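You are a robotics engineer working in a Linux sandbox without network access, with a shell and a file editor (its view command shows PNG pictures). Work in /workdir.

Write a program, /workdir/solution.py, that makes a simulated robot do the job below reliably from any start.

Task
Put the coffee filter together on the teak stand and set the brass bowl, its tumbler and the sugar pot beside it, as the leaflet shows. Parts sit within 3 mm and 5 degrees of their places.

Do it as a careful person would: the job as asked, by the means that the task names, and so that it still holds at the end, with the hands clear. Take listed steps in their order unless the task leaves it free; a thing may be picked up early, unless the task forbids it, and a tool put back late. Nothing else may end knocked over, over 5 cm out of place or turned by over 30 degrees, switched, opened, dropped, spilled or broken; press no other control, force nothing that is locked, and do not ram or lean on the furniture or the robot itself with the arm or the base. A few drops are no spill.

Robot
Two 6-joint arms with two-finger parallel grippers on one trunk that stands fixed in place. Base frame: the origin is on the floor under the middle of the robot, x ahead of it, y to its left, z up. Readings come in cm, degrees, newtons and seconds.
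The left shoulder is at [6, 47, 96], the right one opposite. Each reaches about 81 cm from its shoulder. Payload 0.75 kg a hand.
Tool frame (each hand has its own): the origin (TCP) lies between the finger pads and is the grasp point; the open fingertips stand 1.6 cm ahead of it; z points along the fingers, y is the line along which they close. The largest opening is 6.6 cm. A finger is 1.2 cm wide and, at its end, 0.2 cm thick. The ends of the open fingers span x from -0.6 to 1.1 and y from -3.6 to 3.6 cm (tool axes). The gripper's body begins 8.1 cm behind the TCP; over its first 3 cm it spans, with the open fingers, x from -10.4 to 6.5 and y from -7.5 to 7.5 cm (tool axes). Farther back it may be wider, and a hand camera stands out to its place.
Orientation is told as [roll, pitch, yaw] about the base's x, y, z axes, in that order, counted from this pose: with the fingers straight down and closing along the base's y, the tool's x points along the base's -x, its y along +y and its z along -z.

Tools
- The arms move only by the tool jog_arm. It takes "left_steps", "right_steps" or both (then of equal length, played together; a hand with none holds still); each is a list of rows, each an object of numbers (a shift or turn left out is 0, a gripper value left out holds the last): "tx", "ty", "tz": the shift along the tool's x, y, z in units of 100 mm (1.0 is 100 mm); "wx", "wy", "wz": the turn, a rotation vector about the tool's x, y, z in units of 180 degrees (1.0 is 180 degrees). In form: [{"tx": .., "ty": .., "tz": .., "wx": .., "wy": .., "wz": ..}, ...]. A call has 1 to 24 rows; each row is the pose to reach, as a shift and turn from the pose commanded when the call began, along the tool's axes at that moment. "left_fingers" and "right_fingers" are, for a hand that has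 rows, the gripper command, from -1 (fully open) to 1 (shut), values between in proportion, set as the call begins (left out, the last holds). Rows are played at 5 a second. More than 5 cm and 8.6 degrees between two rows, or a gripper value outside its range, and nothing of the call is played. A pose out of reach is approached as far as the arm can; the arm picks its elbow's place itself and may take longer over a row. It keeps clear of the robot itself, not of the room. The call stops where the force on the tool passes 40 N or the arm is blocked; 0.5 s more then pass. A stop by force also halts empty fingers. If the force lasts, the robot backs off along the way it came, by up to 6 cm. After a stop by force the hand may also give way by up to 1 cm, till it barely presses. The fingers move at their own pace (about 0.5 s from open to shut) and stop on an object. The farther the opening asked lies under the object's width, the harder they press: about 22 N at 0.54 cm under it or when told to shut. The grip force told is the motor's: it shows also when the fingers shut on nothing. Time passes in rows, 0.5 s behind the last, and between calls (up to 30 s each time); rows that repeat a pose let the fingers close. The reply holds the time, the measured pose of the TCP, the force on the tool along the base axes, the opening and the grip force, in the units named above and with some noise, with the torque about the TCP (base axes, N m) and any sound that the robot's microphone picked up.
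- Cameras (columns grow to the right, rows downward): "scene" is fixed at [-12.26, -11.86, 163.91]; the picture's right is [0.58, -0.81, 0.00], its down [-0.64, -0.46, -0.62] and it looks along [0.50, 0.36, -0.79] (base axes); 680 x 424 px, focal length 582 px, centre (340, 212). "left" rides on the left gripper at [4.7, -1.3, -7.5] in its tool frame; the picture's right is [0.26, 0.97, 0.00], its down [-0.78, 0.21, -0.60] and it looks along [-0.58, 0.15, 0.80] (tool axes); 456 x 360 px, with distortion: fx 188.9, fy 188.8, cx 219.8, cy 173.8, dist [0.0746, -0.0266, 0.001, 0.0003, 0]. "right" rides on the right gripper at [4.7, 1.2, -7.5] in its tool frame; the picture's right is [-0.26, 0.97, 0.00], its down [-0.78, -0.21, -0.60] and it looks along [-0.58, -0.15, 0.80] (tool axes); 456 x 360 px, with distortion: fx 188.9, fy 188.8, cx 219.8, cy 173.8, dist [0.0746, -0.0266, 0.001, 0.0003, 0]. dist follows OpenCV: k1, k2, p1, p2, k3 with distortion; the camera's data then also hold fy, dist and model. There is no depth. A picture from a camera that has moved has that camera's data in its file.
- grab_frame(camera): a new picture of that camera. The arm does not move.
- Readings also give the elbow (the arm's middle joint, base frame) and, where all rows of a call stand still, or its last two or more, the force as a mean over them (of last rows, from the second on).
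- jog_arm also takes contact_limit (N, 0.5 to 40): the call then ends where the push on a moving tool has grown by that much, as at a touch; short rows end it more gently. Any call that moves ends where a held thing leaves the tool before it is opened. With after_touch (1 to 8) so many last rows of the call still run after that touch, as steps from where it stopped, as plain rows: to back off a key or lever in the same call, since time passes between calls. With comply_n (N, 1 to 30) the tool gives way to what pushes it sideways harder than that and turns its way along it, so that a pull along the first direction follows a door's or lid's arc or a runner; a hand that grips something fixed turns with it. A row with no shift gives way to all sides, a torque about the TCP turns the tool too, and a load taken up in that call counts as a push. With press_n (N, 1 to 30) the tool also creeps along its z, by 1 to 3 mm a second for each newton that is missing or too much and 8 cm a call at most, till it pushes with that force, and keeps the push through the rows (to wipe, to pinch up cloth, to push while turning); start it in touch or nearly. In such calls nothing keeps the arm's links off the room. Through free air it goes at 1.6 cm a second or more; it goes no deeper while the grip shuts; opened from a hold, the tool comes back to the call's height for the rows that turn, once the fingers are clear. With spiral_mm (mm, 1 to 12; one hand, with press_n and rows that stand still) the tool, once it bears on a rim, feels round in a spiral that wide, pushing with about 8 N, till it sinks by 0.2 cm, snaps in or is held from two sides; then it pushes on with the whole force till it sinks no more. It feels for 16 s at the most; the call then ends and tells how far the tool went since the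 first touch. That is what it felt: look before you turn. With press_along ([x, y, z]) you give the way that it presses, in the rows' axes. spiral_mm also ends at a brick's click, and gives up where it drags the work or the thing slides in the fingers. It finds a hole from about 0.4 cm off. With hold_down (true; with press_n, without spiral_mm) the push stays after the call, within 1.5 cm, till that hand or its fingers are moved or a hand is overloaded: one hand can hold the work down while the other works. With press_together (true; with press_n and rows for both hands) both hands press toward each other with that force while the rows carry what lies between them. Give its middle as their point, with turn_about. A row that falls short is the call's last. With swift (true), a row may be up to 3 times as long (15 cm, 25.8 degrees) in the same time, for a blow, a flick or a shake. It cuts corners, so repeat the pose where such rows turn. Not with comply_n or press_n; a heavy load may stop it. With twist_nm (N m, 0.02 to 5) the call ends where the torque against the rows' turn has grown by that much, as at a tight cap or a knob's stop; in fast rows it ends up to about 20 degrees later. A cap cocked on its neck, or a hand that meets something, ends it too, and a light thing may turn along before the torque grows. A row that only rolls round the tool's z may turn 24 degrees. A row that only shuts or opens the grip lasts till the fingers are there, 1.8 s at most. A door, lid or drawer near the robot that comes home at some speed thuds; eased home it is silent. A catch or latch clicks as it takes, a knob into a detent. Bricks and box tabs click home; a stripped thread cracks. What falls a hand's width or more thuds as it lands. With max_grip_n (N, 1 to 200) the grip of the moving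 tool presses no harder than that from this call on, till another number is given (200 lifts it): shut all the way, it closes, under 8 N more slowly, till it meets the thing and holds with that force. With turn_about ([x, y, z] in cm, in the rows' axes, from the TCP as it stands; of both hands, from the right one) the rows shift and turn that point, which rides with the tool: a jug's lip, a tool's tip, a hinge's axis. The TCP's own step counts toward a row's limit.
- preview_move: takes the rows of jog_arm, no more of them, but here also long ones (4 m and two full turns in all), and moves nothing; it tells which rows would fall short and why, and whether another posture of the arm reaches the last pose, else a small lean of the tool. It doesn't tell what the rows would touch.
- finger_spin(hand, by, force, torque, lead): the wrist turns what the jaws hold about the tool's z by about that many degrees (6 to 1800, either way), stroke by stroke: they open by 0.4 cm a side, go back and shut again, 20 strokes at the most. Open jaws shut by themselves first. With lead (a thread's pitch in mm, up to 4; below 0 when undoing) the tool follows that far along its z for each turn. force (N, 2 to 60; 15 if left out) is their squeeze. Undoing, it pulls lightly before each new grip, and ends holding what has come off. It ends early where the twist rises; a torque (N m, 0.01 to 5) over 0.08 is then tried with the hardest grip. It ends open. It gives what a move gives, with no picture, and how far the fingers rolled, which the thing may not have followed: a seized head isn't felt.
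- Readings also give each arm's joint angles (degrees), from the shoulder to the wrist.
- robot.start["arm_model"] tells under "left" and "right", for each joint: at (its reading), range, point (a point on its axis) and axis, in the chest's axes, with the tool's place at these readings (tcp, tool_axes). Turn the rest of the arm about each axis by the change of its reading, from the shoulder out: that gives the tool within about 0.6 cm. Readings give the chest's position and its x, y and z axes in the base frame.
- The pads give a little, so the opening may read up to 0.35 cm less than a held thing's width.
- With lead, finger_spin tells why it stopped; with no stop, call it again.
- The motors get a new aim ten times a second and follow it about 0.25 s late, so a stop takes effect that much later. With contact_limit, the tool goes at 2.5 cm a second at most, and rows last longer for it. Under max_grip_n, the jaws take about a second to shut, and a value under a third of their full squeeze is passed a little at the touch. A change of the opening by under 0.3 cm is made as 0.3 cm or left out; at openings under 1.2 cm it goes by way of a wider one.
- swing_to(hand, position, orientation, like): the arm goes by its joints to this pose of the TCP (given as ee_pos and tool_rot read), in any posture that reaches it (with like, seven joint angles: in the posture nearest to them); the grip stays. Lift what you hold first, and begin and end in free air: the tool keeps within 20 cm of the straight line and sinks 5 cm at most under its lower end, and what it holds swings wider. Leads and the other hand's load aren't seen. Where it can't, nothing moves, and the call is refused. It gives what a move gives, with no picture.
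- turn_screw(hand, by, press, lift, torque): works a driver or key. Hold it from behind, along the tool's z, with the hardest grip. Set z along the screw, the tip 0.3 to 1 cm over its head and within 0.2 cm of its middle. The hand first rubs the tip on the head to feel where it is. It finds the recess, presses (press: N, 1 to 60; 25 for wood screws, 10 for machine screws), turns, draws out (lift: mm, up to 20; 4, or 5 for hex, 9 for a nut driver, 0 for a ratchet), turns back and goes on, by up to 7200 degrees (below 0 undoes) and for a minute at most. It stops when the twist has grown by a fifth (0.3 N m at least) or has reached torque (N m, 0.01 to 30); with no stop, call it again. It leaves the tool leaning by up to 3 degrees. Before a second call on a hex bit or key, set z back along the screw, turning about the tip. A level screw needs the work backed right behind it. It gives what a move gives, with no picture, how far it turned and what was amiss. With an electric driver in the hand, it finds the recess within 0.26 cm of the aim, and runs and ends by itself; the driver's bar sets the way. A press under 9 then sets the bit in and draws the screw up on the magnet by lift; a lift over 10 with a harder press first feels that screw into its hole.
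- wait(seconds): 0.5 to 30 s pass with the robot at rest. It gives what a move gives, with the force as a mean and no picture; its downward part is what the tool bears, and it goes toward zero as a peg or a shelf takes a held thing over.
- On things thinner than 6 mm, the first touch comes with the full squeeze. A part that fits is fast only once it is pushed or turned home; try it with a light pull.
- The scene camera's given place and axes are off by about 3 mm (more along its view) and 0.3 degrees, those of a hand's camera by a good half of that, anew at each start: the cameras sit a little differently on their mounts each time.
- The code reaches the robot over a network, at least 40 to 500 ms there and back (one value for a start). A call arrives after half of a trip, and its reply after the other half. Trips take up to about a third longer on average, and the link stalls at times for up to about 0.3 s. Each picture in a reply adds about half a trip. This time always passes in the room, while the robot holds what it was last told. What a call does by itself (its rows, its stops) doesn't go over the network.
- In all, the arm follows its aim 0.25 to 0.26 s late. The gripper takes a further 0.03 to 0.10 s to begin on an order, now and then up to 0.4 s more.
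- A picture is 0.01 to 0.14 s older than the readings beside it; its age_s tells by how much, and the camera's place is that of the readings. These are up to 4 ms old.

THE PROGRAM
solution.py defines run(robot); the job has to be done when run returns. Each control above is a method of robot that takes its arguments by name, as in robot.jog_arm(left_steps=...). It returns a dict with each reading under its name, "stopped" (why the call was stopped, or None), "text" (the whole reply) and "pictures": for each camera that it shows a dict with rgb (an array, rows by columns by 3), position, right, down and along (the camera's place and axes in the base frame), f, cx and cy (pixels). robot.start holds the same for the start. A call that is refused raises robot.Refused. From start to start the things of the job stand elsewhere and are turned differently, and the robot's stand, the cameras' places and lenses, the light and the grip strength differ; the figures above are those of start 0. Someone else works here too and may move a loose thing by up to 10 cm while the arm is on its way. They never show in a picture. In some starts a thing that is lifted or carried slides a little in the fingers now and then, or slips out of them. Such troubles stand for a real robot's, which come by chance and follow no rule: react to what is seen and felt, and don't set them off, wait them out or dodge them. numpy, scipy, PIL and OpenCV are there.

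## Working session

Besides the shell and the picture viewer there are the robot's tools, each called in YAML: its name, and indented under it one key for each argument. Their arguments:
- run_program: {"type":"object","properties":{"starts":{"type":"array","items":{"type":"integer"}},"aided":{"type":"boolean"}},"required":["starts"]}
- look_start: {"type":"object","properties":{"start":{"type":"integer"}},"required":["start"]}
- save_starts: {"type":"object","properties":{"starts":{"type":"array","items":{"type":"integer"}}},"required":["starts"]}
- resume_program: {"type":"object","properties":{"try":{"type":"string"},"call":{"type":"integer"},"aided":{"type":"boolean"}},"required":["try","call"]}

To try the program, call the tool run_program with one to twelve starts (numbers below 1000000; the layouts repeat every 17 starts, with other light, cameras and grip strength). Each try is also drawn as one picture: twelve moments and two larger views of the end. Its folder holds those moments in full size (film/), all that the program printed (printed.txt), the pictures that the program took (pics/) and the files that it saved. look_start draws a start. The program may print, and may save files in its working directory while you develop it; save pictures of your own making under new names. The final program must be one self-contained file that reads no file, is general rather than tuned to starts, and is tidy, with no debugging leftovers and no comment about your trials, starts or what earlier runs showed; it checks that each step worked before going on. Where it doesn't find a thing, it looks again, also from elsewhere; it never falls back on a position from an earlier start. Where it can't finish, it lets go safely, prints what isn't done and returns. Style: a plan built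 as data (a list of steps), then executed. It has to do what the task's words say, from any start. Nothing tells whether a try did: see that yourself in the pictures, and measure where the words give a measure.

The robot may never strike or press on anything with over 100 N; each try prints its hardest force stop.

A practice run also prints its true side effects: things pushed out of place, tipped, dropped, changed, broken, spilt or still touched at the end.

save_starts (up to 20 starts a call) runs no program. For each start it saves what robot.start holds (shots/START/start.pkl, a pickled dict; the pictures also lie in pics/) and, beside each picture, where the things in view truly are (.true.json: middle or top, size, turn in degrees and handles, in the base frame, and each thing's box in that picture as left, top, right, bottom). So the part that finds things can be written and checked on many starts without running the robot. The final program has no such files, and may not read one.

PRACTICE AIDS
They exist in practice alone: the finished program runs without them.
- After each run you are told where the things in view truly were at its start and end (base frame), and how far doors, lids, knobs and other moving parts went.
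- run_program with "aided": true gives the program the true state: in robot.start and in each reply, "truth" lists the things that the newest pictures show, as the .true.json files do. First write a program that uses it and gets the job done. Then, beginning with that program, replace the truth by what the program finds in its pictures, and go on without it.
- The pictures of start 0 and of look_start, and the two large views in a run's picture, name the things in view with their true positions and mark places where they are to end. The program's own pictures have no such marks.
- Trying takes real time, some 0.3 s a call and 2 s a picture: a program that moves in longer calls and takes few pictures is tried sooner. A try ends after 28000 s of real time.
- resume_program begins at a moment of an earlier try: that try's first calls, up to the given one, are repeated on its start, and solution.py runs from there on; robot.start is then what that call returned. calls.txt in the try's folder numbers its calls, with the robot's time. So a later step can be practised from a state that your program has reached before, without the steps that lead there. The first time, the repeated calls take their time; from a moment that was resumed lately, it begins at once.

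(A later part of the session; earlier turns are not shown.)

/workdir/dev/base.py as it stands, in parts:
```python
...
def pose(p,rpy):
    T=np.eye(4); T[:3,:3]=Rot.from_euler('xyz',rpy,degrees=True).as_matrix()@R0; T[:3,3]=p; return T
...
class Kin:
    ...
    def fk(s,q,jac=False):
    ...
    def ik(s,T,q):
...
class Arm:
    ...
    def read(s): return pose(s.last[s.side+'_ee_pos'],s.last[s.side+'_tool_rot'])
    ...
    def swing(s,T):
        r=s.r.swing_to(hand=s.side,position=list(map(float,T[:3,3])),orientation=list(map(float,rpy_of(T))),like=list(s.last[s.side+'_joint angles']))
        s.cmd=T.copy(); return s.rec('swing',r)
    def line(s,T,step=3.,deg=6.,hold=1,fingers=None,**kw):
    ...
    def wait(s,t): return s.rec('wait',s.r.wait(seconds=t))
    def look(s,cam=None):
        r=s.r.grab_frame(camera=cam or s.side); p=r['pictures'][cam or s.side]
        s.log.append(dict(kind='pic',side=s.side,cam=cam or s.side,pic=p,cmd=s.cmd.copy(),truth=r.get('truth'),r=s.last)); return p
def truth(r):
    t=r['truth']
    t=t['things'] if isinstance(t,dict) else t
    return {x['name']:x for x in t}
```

View /tmp/m0.png

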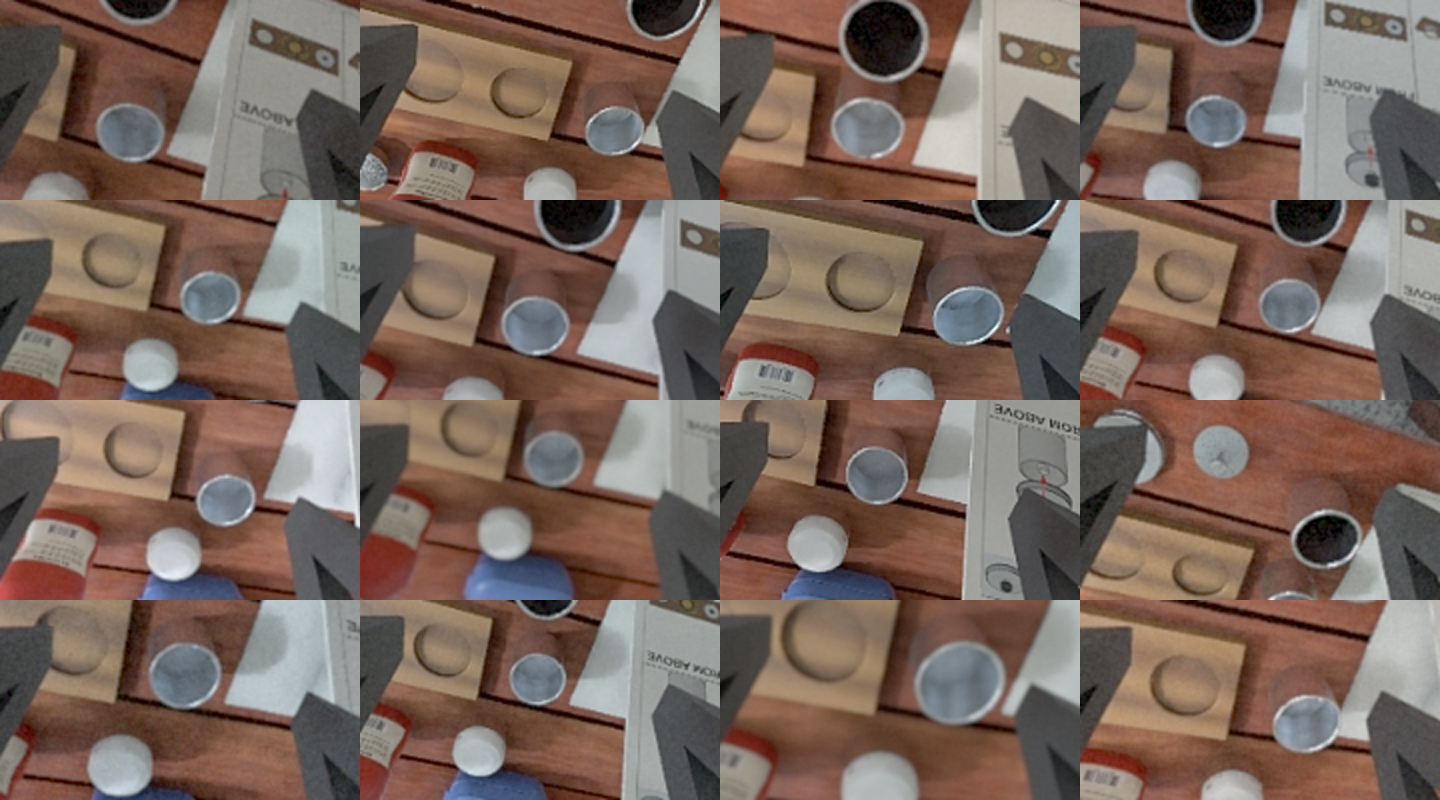

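```bash
cd /workdir; python3 -c "import matplotlib; print(matplotlib.__version__)"; cat > dev/a5.py <<'E'
import sys; sys.path.insert(0,'/workdir/dev')
from base import *; import cv2
np.set_printoptions(precision=2,suppress=True,linewidth=200)
D=pickle.load(open('/workdir/runs/005_start0/log.pkl','rb'))
K=Kin(D['start'],'left'); QC=[];QM=[];TA=[];QR=[]
for e in D['log'][2:]:
    r=e['r'];s='left'
    T=pose(r[s+'_ee_pos'],r[s+'_tool_rot']); q=np.array(r[s+'_joint angles'])[J]
    QM.append(K.ik(T,q)); QC.append(K.ik(e['cmd'],q)); QR.append(q); Jm=K.fk(q,True)[1]
    TA.append(Jm[:3].T@np.array(r.get('left_mean force',r['left_contact_force']))/100+Jm[3:].T@np.array(r['left_wrist_torque']))
QC,QM,TA,QR=map(np.array,(QC,QM,TA,QR))
im=np.full((6*220,1400,3),255,'uint8')
for j in range(6):
    y0=220*j+130
    cv2.line(im,(0,y0),(1400,y0),(200,200,200))
    for v,c in [(QC[:,j]-QC[0,j],(0,0,0)),(QM[:,j]-QC[0,j],(0,0,255)),(QR[:,j]-QC[0,j],(0,160,255)),(-TA[:,j]/np.radians([43,265,227,10,37,10.4][j]),(255,0,0))]:
        P=np.c_[10+np.arange(len(v))*5.3,y0-v*60].astype('int32'); cv2.polylines(im,[P],False,c,1,cv2.LINE_AA)
cv2.imwrite('/tmp/m0.png',im)
for j in range(6):
    print(j,'lag',(QC-QM)[1+43*j:43*(j+1),j])
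E
python3 dev/a5.py
```

```text
0 lag [-0.52 -0.41 -0.37 -0.27 -0.17 -0.04  0.04  0.15  0.02  0.07  0.16  0.16  0.19  0.25  0.3   0.23  0.21  0.2   0.1   0.01 -0.08 -0.18 -0.25 -0.34 -0.39 -0.25 -0.36 -0.37 -0.38 -0.4  -0.39 -0.22 -0.18
 -0.17 -0.24 -0.17 -0.26 -0.28 -0.3  -0.3  -0.36 -0.42]
1 lag [-0.57 -0.49 -0.4  -0.34 -0.32 -0.32 -0.26 -0.38 -0.33 -0.31 -0.37 -0.29 -0.46 -0.52 -0.54 -0.44 -0.36 -0.42 -0.53 -0.62 -0.75 -0.89 -1.   -1.1  -1.13 -1.22 -1.3  -1.33 -1.42 -1.44 -1.53 -1.47 -1.56
 -1.67 -1.48 -1.58 -1.66 -1.61 -1.42 -1.51 -1.53 -1.56]
2 lag [-0.39 -0.33 -0.19 -0.26 -0.17 -0.03  0.07 -0.12 -0.04 -0.39 -0.29 -0.24 -0.15 -0.45 -0.43 -0.37 -0.26 -0.39 -0.52 -0.64 -0.74 -0.84 -0.89 -0.74 -0.71 -0.76 -0.81 -0.92 -0.82 -0.89 -0.87 -0.98 -0.97
 -0.79 -0.79 -0.75 -0.85 -0.83 -0.93 -0.79 -0.63 -0.67]
3 lag [-0.19 -0.08  0.01  0.11  0.22  0.33  0.15  0.3   0.41  0.12  0.23  0.28 -0.13 -0.04  0.06  0.17  0.27 -0.06 -0.16 -0.26 -0.55  0.13  0.03  0.08 -0.03 -0.13 -0.23  0.18  0.09 -0.02 -0.03 -0.13 -0.24
 -0.34  0.08 -0.02 -0.12 -0.22 -0.33  0.1   0.   -0.1 ]
4 lag [-0.3  -0.21 -0.12 -0.03 -0.21 -0.13 -0.05  0.07  0.19 -0.28 -0.18  0.05 -0.24 -0.16 -0.08  0.14  0.17  0.27  0.17  0.07 -0.03 -0.27 -0.39 -0.37 -0.48 -0.36 -0.46 -0.43 -0.52 -0.5  -0.42 -0.52 -0.64
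 -0.76 -0.07 -0.15 -0.22 -0.31 -0.4  -0.4  -0.5  -0.59]
5 lag [ 0.32  0.39 -0.04 -0.06  0.02  0.12  0.22  0.32  0.43  0.53  0.63  0.61  0.84  0.95  0.09  0.29  0.26  0.38  0.28  0.19  0.09 -0.01 -0.11 -0.22 -0.2  -0.29 -0.07 -0.16 -0.12 -0.22 -0.32 -0.42 -0.4
 -0.51 -0.13 -0.24  0.02 -0.08 -0.18 -0.28 -0.4  -0.19]Traceback (most recent call last):
  File "<string>", line 1, in <module>
    import matplotlib; print(matplotlib.__version__)
    ^^^^^^^^^^^^^^^^^
ModuleNotFoundError: No module named 'matplotlib'
```

View /tmp/m0.png

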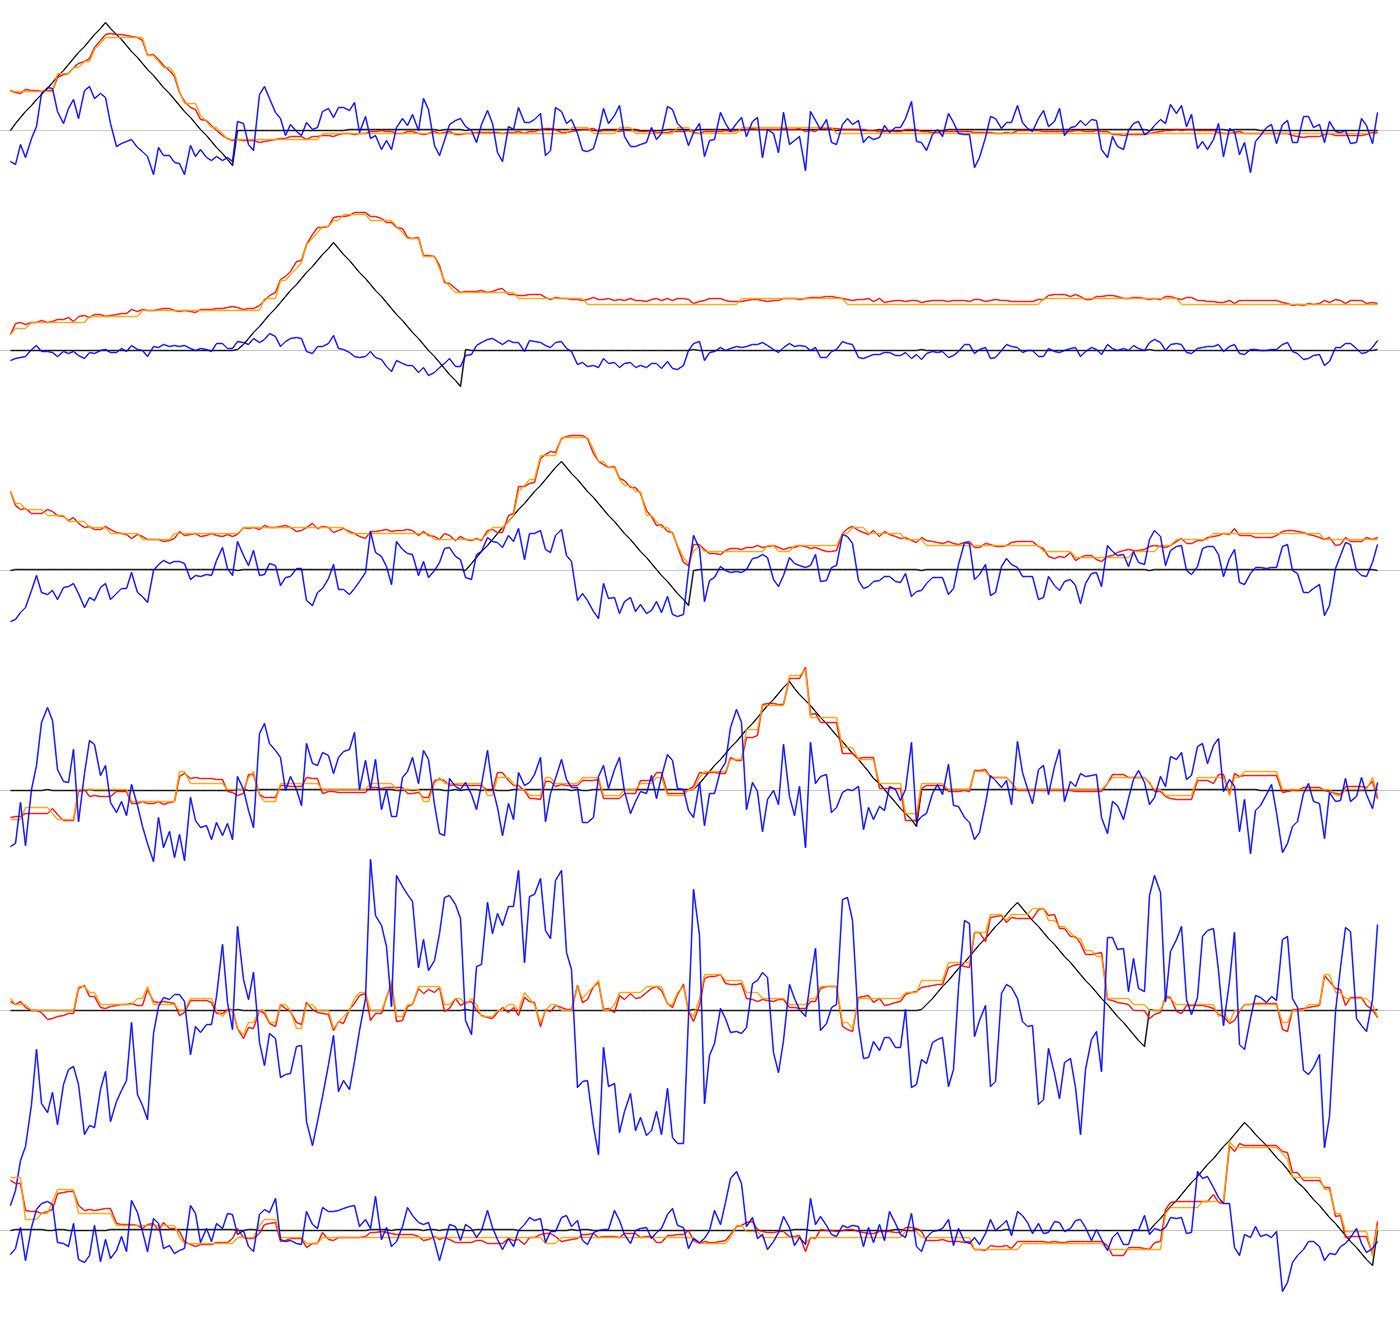

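```bash
cd /workdir; cat > dev/e3.py <<'E'
def run(robot):
    log=[]
    try:
        L=Arm(robot,'left',log); R=Arm(robot,'right',log)
        R.swing(pose([25,-40,105],[0,0,0])); L.last=R.last
        base=pose([44,20,96],[0,-20,-35])
        L.swing(pose([36,24,102],[0,-20,-35])); L.line(base)
        q0=L.kin.ik(base,L.q())
        for j in range(6):
            for d in list(np.arange(1,11)*0.15)+list(1.5-np.arange(1,15)*0.15):
                q=q0.copy(); q[j]+=d; L.swing(L.kin.fk(q))
            L.swing(base)
        for i in range(15): L.wait(0.5)
        for i in range(25): L.line(base,hold=0)
        for i in range(15): L.wait(0.5)
        for i in range(15): L.line(base,hold=8)
    finally:
        pickle.dump(dict(log=log,start=robot.start),open('log.pkl','wb'))
E
cat dev/base.py dev/e3.py > solution.py
```

```text
(no output)
```

run_program:
  starts: [0]
  aided: true

```text
start 0: the program ran to its end; ended at 275 s after 223 calls; force stops 0; side effects: none; picture: runs/006_start0/film.png
truly, at the start (base frame, cm): empty lower pot middle [49.4, 37.9, 79.0], turned -92.0 degrees; upper coffee pot middle [37.2, 35.2, 79.6], turned -159.0 degrees; coffee plunger middle [38.7, 25.5, 78.0], turned -96.0 degrees; filter lid middle [39.0, 18.1, 77.3], turned -90.0 degrees; brass bowl middle [50.3, -3.6, 78.0], turned -90.0 degrees; brass tumbler middle [36.7, 10.1, 79.7], turned -91.0 degrees; sugar pot middle [36.8, -0.6, 78.1], turned 114.0 degrees; leaflet middle [44.4, 63.5, 89.3], turned -90.0 degrees; cucumber round middle [40.8, -14.3, 77.5], turned 52.0 degrees; tomato ketchup bottle flip lid middle [62.5, 20.0, 96.0], turned to -0.0 degrees (shut 0.0, open 150.0); dial middle [61.0, 33.0, 80.8], turned to 0.0 degrees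 (shut 0.0, open 355.0); kitchen timer middle [61.0, 33.0, 77.7], turned 90.0 degrees; teak coffee stand middle [50.5, 17.3, 76.9], turned -90.0 degrees; cucumber round middle [40.8, -21.8, 77.5], turned 115.0 degrees; tomato ketchup bottle middle [62.5, 20.0, 85.8], turned 82.0 degrees; tomato round middle [48.2, -18.0, 77.6], turned 134.0 degrees
truly, at the end (base frame, cm): empty lower pot middle [49.4, 37.9, 79.0], turned -92.0 degrees; upper coffee pot middle [37.2, 35.2, 79.6], turned -159.0 degrees; coffee plunger middle [38.7, 25.5, 78.0], turned -96.0 degrees; filter lid middle [39.0, 18.1, 77.3], turned -90.0 degrees; brass bowl middle [50.3, -3.6, 78.0], turned -90.0 degrees; brass tumbler middle [36.7, 10.1, 79.7], turned -91.0 degrees; sugar pot middle [36.8, -0.6, 78.1], turned 114.0 degrees; tomato ketchup bottle flip lid middle [62.5, 20.0, 96.0], turned to -0.0 degrees (shut 0.0, open 150.0); teak coffee stand middle [50.5, 17.3, 76.9], turned -90.0 degrees; tomato ketchup bottle middle [62.5, 20.0, 85.8], turned 82.0 degrees; dial middle [61.0, 33.0, 80.8], turned to 0.0 degrees (shut 0.0, open 355.0); kitchen timer middle [61.0, 33.0, 77.7], turned 90.0 degrees; tiny steel salt bowl middle [64.8, 10.5, 77.4], turned 90.0 degrees; cucumber round middle [40.8, -36.8, 77.5], turned 139.0 degrees; small steel dip bowl middle [61.2, 0.0, 77.8], turned 90.0 degrees; cucumber round middle [40.8, -29.2, 77.5], turned -11.0 degrees
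truly, parts that move: tomato ketchup bottle flip lid turns from 0 (shut) to 150 (open) degrees: -0 at the start, -0 to -0 on the way, -0 at the end; dial turns from 0 (shut) to 355 (open) degrees: 0 at the start, 0 to 0 on the way, 0 at the end
```

```bash
cd /workdir; cat > dev/a6.py <<'E'
import sys; sys.path.insert(0,'/workdir/dev')
from base import *; import cv2
np.set_printoptions(precision=2,suppress=True,linewidth=200)
D=pickle.load(open('/workdir/runs/006_start0/log.pkl','rb'))
K=Kin(D['start'],'left'); QC=[];QM=[];E=[]
for e in D['log'][2:]:
    r=e['r'];s='left'
    T=pose(r[s+'_ee_pos'],r[s+'_tool_rot']); q=np.array(r[s+'_joint angles'])[J]
    QM.append(K.ik(T,q)); QC.append(K.ik(e['cmd'],q)); E.append(T[:3,3]-e['cmd'][:3,3])
QC,QM,E=map(np.array,(QC,QM,E))
im=np.full((7*180,1400,3),255,'uint8')
for j in range(7):
    y0=180*j+130
    cv2.line(im,(0,y0),(1400,y0),(200,200,200))
    for v,c in [(QC[:,j]-QC[0,j],(0,0,0)),(QM[:,j]-QC[0,j],(0,0,255))] if j<6 else [(E[:,0]*2,(0,0,255)),(E[:,1]*2,(0,160,0)),(E[:,2]*2+1,(255,0,0))]:
        P=np.c_[10+np.arange(len(v))*6.2,y0-v*60].astype('int32'); cv2.polylines(im,[P],False,c,1,cv2.LINE_AA)
for k in [151,166,191,206]: cv2.line(im,(int(10+k*6.2),0),(int(10+k*6.2),1400),(200,200,200))
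cv2.imwrite('/tmp/m0.png',im)
for a,b in [(151,166),(166,191),(191,206),(206,221)]: print(E[a:b].std(0),np.diff(E[a:b],axis=0).std(0))
E
python3 dev/a6.py
```

```text
[0.   0.01 0.  ] [0. 0. 0.]
[0. 0. 0.] [0. 0. 0.]
[0. 0. 0.] [0. 0. 0.]
[0. 0. 0.] [0. 0. 0.]
```

View /tmp/m0.png

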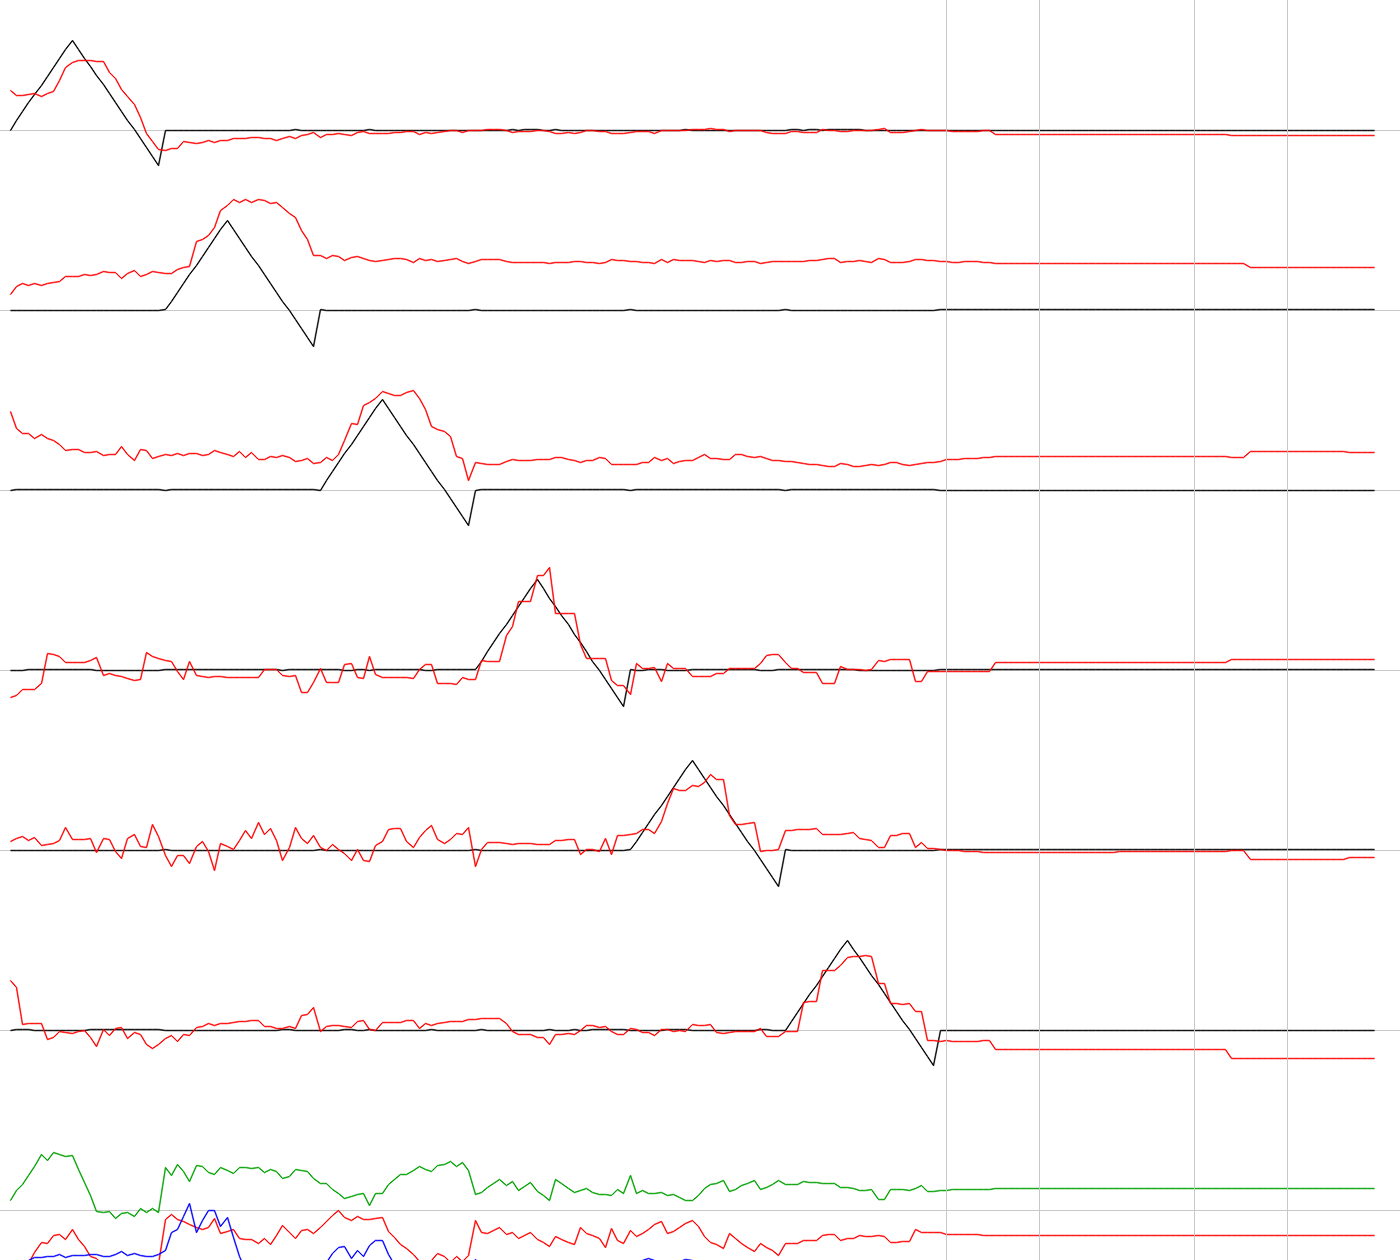

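```bash
cd /workdir; cat > dev/e4.py <<'E'
def run(robot):
    log=[]
    try:
        L=Arm(robot,'left',log); R=Arm(robot,'right',log)
        for A,sg in ((R,-1),(L,1)):
            A.last=log[-1]['r'] if log else A.last
            p=A.read()[:3,3]; sh=np.array([6,47*sg]); d=p[:2]-sh; az=np.degrees(np.arctan2(d[1],d[0]))
            A.line(pose([*(sh+d/np.linalg.norm(d)*22),110],[0,0,az*0.5]))
            A.line(pose([25,42*sg,110],[0,0,0]))
        L.look('scene')
        tr=truth(robot.start); S=np.array(tr['teak coffee stand']['centre']); S[2]=0
        for A,sg in ((L,1),(R,-1)):
            A.last=log[-1]['r']
            A.line(pose([24,28*sg,110],[0,0,0]))
            A.line(pose([30,15*sg,106],[0,5,0]),hold=2); A.look()
            for f in (-0.5,0.2,1):
                A.line(A.cmd,fingers=f,hold=4); A.look()
            if sg>0: A.line(pose([S[0]-13,S[1]+10,99],[0,10,0]),hold=2)
            else: A.line(pose([S[0]-17,S[1]-22,97],[0,0,0]),hold=2)
            A.look()
            A.line(pose([24,28*sg,110],[0,0,0])); A.line(pose([25,42*sg,110],[0,0,0]))
        for e in log:
            if 'reach' in e['r']['text']: print(e['r']['text'].split('\n')[-4:])
    finally:
        pickle.dump(dict(log=log,start=robot.start),open('log.pkl','wb'))
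E
cat dev/base.py dev/e4.py > solution.py
```

```text
(no output)
```

run_program:
  starts: [4,8,11,14]
  aided: true

```text
start 4: the program ran to its end; ended at 42 s after 31 calls; force stops 0; side effects: none; picture: runs/007_start4/film.png
truly, at the start (base frame, cm): empty lower pot middle [45.0, 21.9, 79.0], turned -83.0 degrees; upper coffee pot middle [30.2, 22.6, 79.6], turned -13.0 degrees; coffee plunger middle [29.7, 12.5, 78.0], turned 10.0 degrees; filter lid middle [33.2, 1.2, 77.3], turned -85.0 degrees; brass bowl middle [45.0, -17.7, 78.0], turned -90.0 degrees; brass tumbler middle [33.6, -8.1, 79.7], turned -96.0 degrees; sugar pot middle [32.6, -18.4, 78.1], turned -46.0 degrees; tomato ketchup bottle flip lid middle [57.5, 5.0, 96.0], turned to -0.0 degrees (shut 0.0, open 150.0); teak coffee stand middle [45.5, 2.3, 76.9], turned -90.0 degrees; tomato ketchup bottle middle [57.5, 5.0, 85.8], turned 82.0 degrees; cucumber round middle [35.8, -29.3, 77.5], turned 52.0 degrees; dial middle [56.0, 18.0, 80.8], turned to 0.0 degrees (shut 0.0, open 355.0); kitchen timer middle [56.0, 18.0, 77.7], turned 90.0 degrees; cucumber round middle [35.8, -36.8, 77.5], turned 115.0 degrees; tomato round middle [43.2, -33.0, 77.6], turned 134.0 degrees; leaflet middle [39.6, 48.7, 89.3], turned -89.0 degrees
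truly, at the end (base frame, cm): empty lower pot middle [45.0, 21.9, 79.0], turned -83.0 degrees; upper coffee pot middle [30.2, 22.6, 79.6], turned -13.0 degrees; coffee plunger middle [29.7, 12.5, 78.0], turned 10.0 degrees; filter lid middle [33.2, 1.2, 77.3], turned -85.0 degrees; brass bowl middle [45.0, -17.7, 78.0], turned -90.0 degrees; brass tumbler middle [33.6, -8.1, 79.7], turned -96.0 degrees; sugar pot middle [32.6, -18.4, 78.1], turned -46.0 degrees; leaflet middle [39.6, 48.7, 89.3], turned -89.0 degrees; cucumber round middle [35.8, -44.2, 77.5], turned -11.0 degrees; cucumber round middle [35.8, -36.8, 77.5], turned 115.0 degrees; cucumber round middle [35.8, -51.8, 77.5], turned 139.0 degrees; cucumber round middle [35.8, -29.3, 77.5], turned 52.0 degrees; pale wooden board middle [39.5, -40.5, 76.6], turned -90.0 degrees; tomato round middle [43.2, -40.5, 77.6], turned 6.0 degrees; tomato round middle [43.2, -33.0, 77.6], turned 134.0 degrees
truly, parts that move: tomato ketchup bottle flip lid turns from 0 (shut) to 150 (open) degrees: -0 at the start, -0 to -0 on the way, -0 at the end; dial turns from 0 (shut) to 355 (open) degrees: 0 at the start, 0 to 0 on the way, 0 at the end

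start 8: the program ran to its end; ended at 53 s after 31 calls; force stops 0; side effects: none; picture: runs/007_start8/film.png
truly, at the start (base frame, cm): empty lower pot middle [47.1, 31.8, 79.0], turned -94.0 degrees; upper coffee pot middle [34.0, 30.8, 79.6], turned -90.0 degrees; coffee plunger middle [30.5, 22.8, 78.0], turned -33.0 degrees; filter lid middle [33.4, 11.4, 77.3], turned -71.0 degrees; brass bowl middle [45.0, -7.7, 78.0], turned -90.0 degrees; brass tumbler middle [33.8, 0.8, 79.7], turned -84.0 degrees; sugar pot middle [34.7, -7.8, 78.1], turned -156.0 degrees; cucumber round middle [35.8, -19.3, 77.5], turned 52.0 degrees; tomato ketchup bottle flip lid middle [57.5, 15.0, 96.0], turned to -0.0 degrees (shut 0.0, open 150.0); tomato round middle [43.2, -23.0, 77.6], turned 134.0 degrees; cucumber round middle [35.8, -26.8, 77.5], turned 115.0 degrees; small steel dip bowl middle [56.2, -5.0, 77.8], turned 90.0 degrees; teak coffee stand middle [45.5, 12.3, 76.9], turned -90.0 degrees; pale wooden board middle [39.5, -30.5, 76.6], turned -90.0 degrees; tomato round middle [43.2, -30.5, 77.6], turned 6.0 degrees; tomato ketchup bottle middle [57.5, 15.0, 85.8], turned 82.0 degrees
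truly, at the end (base frame, cm): empty lower pot middle [47.1, 31.8, 79.0], turned -94.0 degrees; upper coffee pot middle [34.0, 30.8, 79.6], turned -90.0 degrees; coffee plunger middle [30.5, 22.8, 78.0], turned -33.0 degrees; filter lid middle [33.4, 11.4, 77.3], turned -71.0 degrees; brass bowl middle [45.0, -7.7, 78.0], turned -90.0 degrees; brass tumbler middle [33.8, 0.8, 79.7], turned -84.0 degrees; sugar pot middle [34.7, -7.8, 78.1], turned -156.0 degrees; leaflet middle [39.4, 58.5, 89.3], turned -90.0 degrees; cucumber round middle [35.8, -41.8, 77.5], turned 139.0 degrees; cucumber round middle [35.8, -34.2, 77.5], turned -11.0 degrees; cucumber round middle [35.8, -26.8, 77.5], turned 115.0 degrees; tomato round middle [43.2, -38.0, 77.6], turned -83.0 degrees; pale wooden board middle [39.5, -30.5, 76.6], turned -90.0 degrees; tomato round middle [43.2, -30.5, 77.6], turned 6.0 degrees; cucumber round middle [35.8, -19.3, 77.5], turned 52.0 degrees; tomato round middle [43.2, -23.0, 77.6], turned 134.0 degrees
truly, parts that move: tomato ketchup bottle flip lid turns from 0 (shut) to 150 (open) degrees: -0 at the start, -0 to -0 on the way, -0 at the end; dial turns from 0 (shut) to 355 (open) degrees: 0 at the start, 0 to 0 on the way, 0 at the end

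start 11: the program ran to its end; ended at 45 s after 31 calls; force stops 0; side effects: none; picture: runs/007_start11/film.png
truly, at the start (base frame, cm): empty lower pot middle [54.1, 21.4, 79.0], turned -89.0 degrees; upper coffee pot middle [44.0, 20.8, 79.6], turned -90.0 degrees; coffee plunger middle [42.0, 10.6, 78.0], turned -98.0 degrees; filter lid middle [44.2, 2.6, 77.3], turned -94.0 degrees; brass bowl middle [55.0, -17.7, 78.0], turned -90.0 degrees; brass tumbler middle [44.3, -5.9, 79.7], turned -84.0 degrees; sugar pot middle [45.0, -16.3, 78.1], turned -171.0 degrees; cucumber round middle [45.8, -29.2, 77.5], turned 52.0 degrees; cucumber round middle [45.8, -36.7, 77.5], turned 115.0 degrees; tomato round middle [53.2, -33.0, 77.6], turned 134.0 degrees; teak coffee stand middle [55.5, 2.3, 76.9], turned -90.0 degrees; small steel dip bowl middle [66.2, -15.0, 77.8], turned 90.0 degrees; pale wooden board middle [49.5, -40.5, 76.6], turned -90.0 degrees; tomato round middle [53.2, -40.5, 77.6], turned 6.0 degrees; cucumber round middle [45.8, -44.2, 77.5], turned -11.0 degrees; tomato ketchup bottle flip lid middle [67.5, 5.0, 96.0], turned to -0.0 degrees (shut 0.0, open 150.0)
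truly, at the end (base frame, cm): empty lower pot middle [54.1, 21.4, 79.0], turned -89.0 degrees; upper coffee pot middle [44.0, 20.8, 79.6], turned -90.0 degrees; coffee plunger middle [42.0, 10.6, 78.0], turned -98.0 degrees; filter lid middle [44.2, 2.6, 77.3], turned -94.0 degrees; brass bowl middle [55.0, -17.7, 78.0], turned -90.0 degrees; brass tumbler middle [44.3, -5.9, 79.7], turned -84.0 degrees; sugar pot middle [45.0, -16.3, 78.1], turned -171.0 degrees; leaflet middle [49.4, 48.5, 89.3], turned -90.0 degrees; cucumber round middle [45.8, -44.2, 77.5], turned -11.0 degrees; cucumber round middle [45.8, -51.7, 77.5], turned 139.0 degrees; cucumber round middle [45.8, -29.2, 77.5], turned 52.0 degrees; pale wooden board middle [49.5, -40.5, 76.6], turned -90.0 degrees; tomato round middle [53.2, -40.5, 77.6], turned 6.0 degrees; tomato round middle [53.2, -47.9, 77.6], turned -83.0 degrees
truly, parts that move: tomato ketchup bottle flip lid turns from 0 (shut) to 150 (open) degrees: -0 at the start, -0 to -0 on the way, -0 at the end; dial turns from 0 (shut) to 355 (open) degrees: 0 at the start, 0 to 0 on the way, 0 at the end

start 14: the program ran to its end; ended at 40 s after 31 calls; force stops 0; side effects: none; picture: runs/007_start14/film.png
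truly, at the start (base frame, cm): empty lower pot middle [44.8, 21.1, 79.0], turned -97.0 degrees; upper coffee pot middle [34.5, 21.0, 79.6], turned -93.0 degrees; coffee plunger middle [32.5, 13.8, 78.0], turned -93.0 degrees; filter lid middle [34.3, 4.4, 77.3], turned 103.0 degrees; brass bowl middle [44.7, -18.2, 78.0], turned 89.0 degrees; brass tumbler middle [31.2, -5.5, 79.7], turned -25.0 degrees; sugar pot middle [32.3, -15.5, 78.1], turned 165.0 degrees; tomato ketchup bottle flip lid middle [57.5, 5.0, 96.0], turned to -0.0 degrees (shut 0.0, open 150.0); dial middle [56.0, 18.0, 80.8], turned to 0.0 degrees (shut 0.0, open 355.0); tomato ketchup bottle middle [57.5, 5.0, 85.8], turned 82.0 degrees; teak coffee stand middle [45.5, 2.3, 76.9], turned -90.0 degrees; kitchen timer middle [56.0, 18.0, 77.7], turned 90.0 degrees; cucumber round middle [35.8, -29.3, 77.5], turned 52.0 degrees; tomato round middle [43.2, -33.0, 77.6], turned 134.0 degrees; cucumber round middle [35.8, -36.8, 77.5], turned 115.0 degrees; tiny steel salt bowl middle [59.8, -4.5, 77.4], turned 90.0 degrees
truly, at the end (base frame, cm): empty lower pot middle [44.8, 21.1, 79.0], turned -97.0 degrees; upper coffee pot middle [34.5, 21.0, 79.6], turned -93.0 degrees; coffee plunger middle [32.5, 13.8, 78.0], turned -93.0 degrees; filter lid middle [34.3, 4.4, 77.3], turned 103.0 degrees; brass bowl middle [44.7, -18.2, 78.0], turned 89.0 degrees; brass tumbler middle [31.2, -5.5, 79.7], turned -25.0 degrees; sugar pot middle [32.3, -15.5, 78.1], turned 165.0 degrees; leaflet middle [39.4, 48.5, 89.3], turned -90.0 degrees; cucumber round middle [35.8, -44.2, 77.5], turned -11.0 degrees; cucumber round middle [35.8, -36.8, 77.5], turned 115.0 degrees; cucumber round middle [35.8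, -51.8, 77.5], turned 139.0 degrees; pale wooden board middle [39.5, -40.5, 76.6], turned -90.0 degrees; cucumber round middle [35.8, -29.3, 77.5], turned 52.0 degrees; tomato round middle [43.2, -33.0, 77.6], turned 134.0 degrees
truly, parts that move: tomato ketchup bottle flip lid turns from 0 (shut) to 150 (open) degrees: -0 at the start, -0 to -0 on the way, -0 at the end; dial turns from 0 (shut) to 355 (open) degrees: 0 at the start, 0 to 0 on the way, 0 at the end
```

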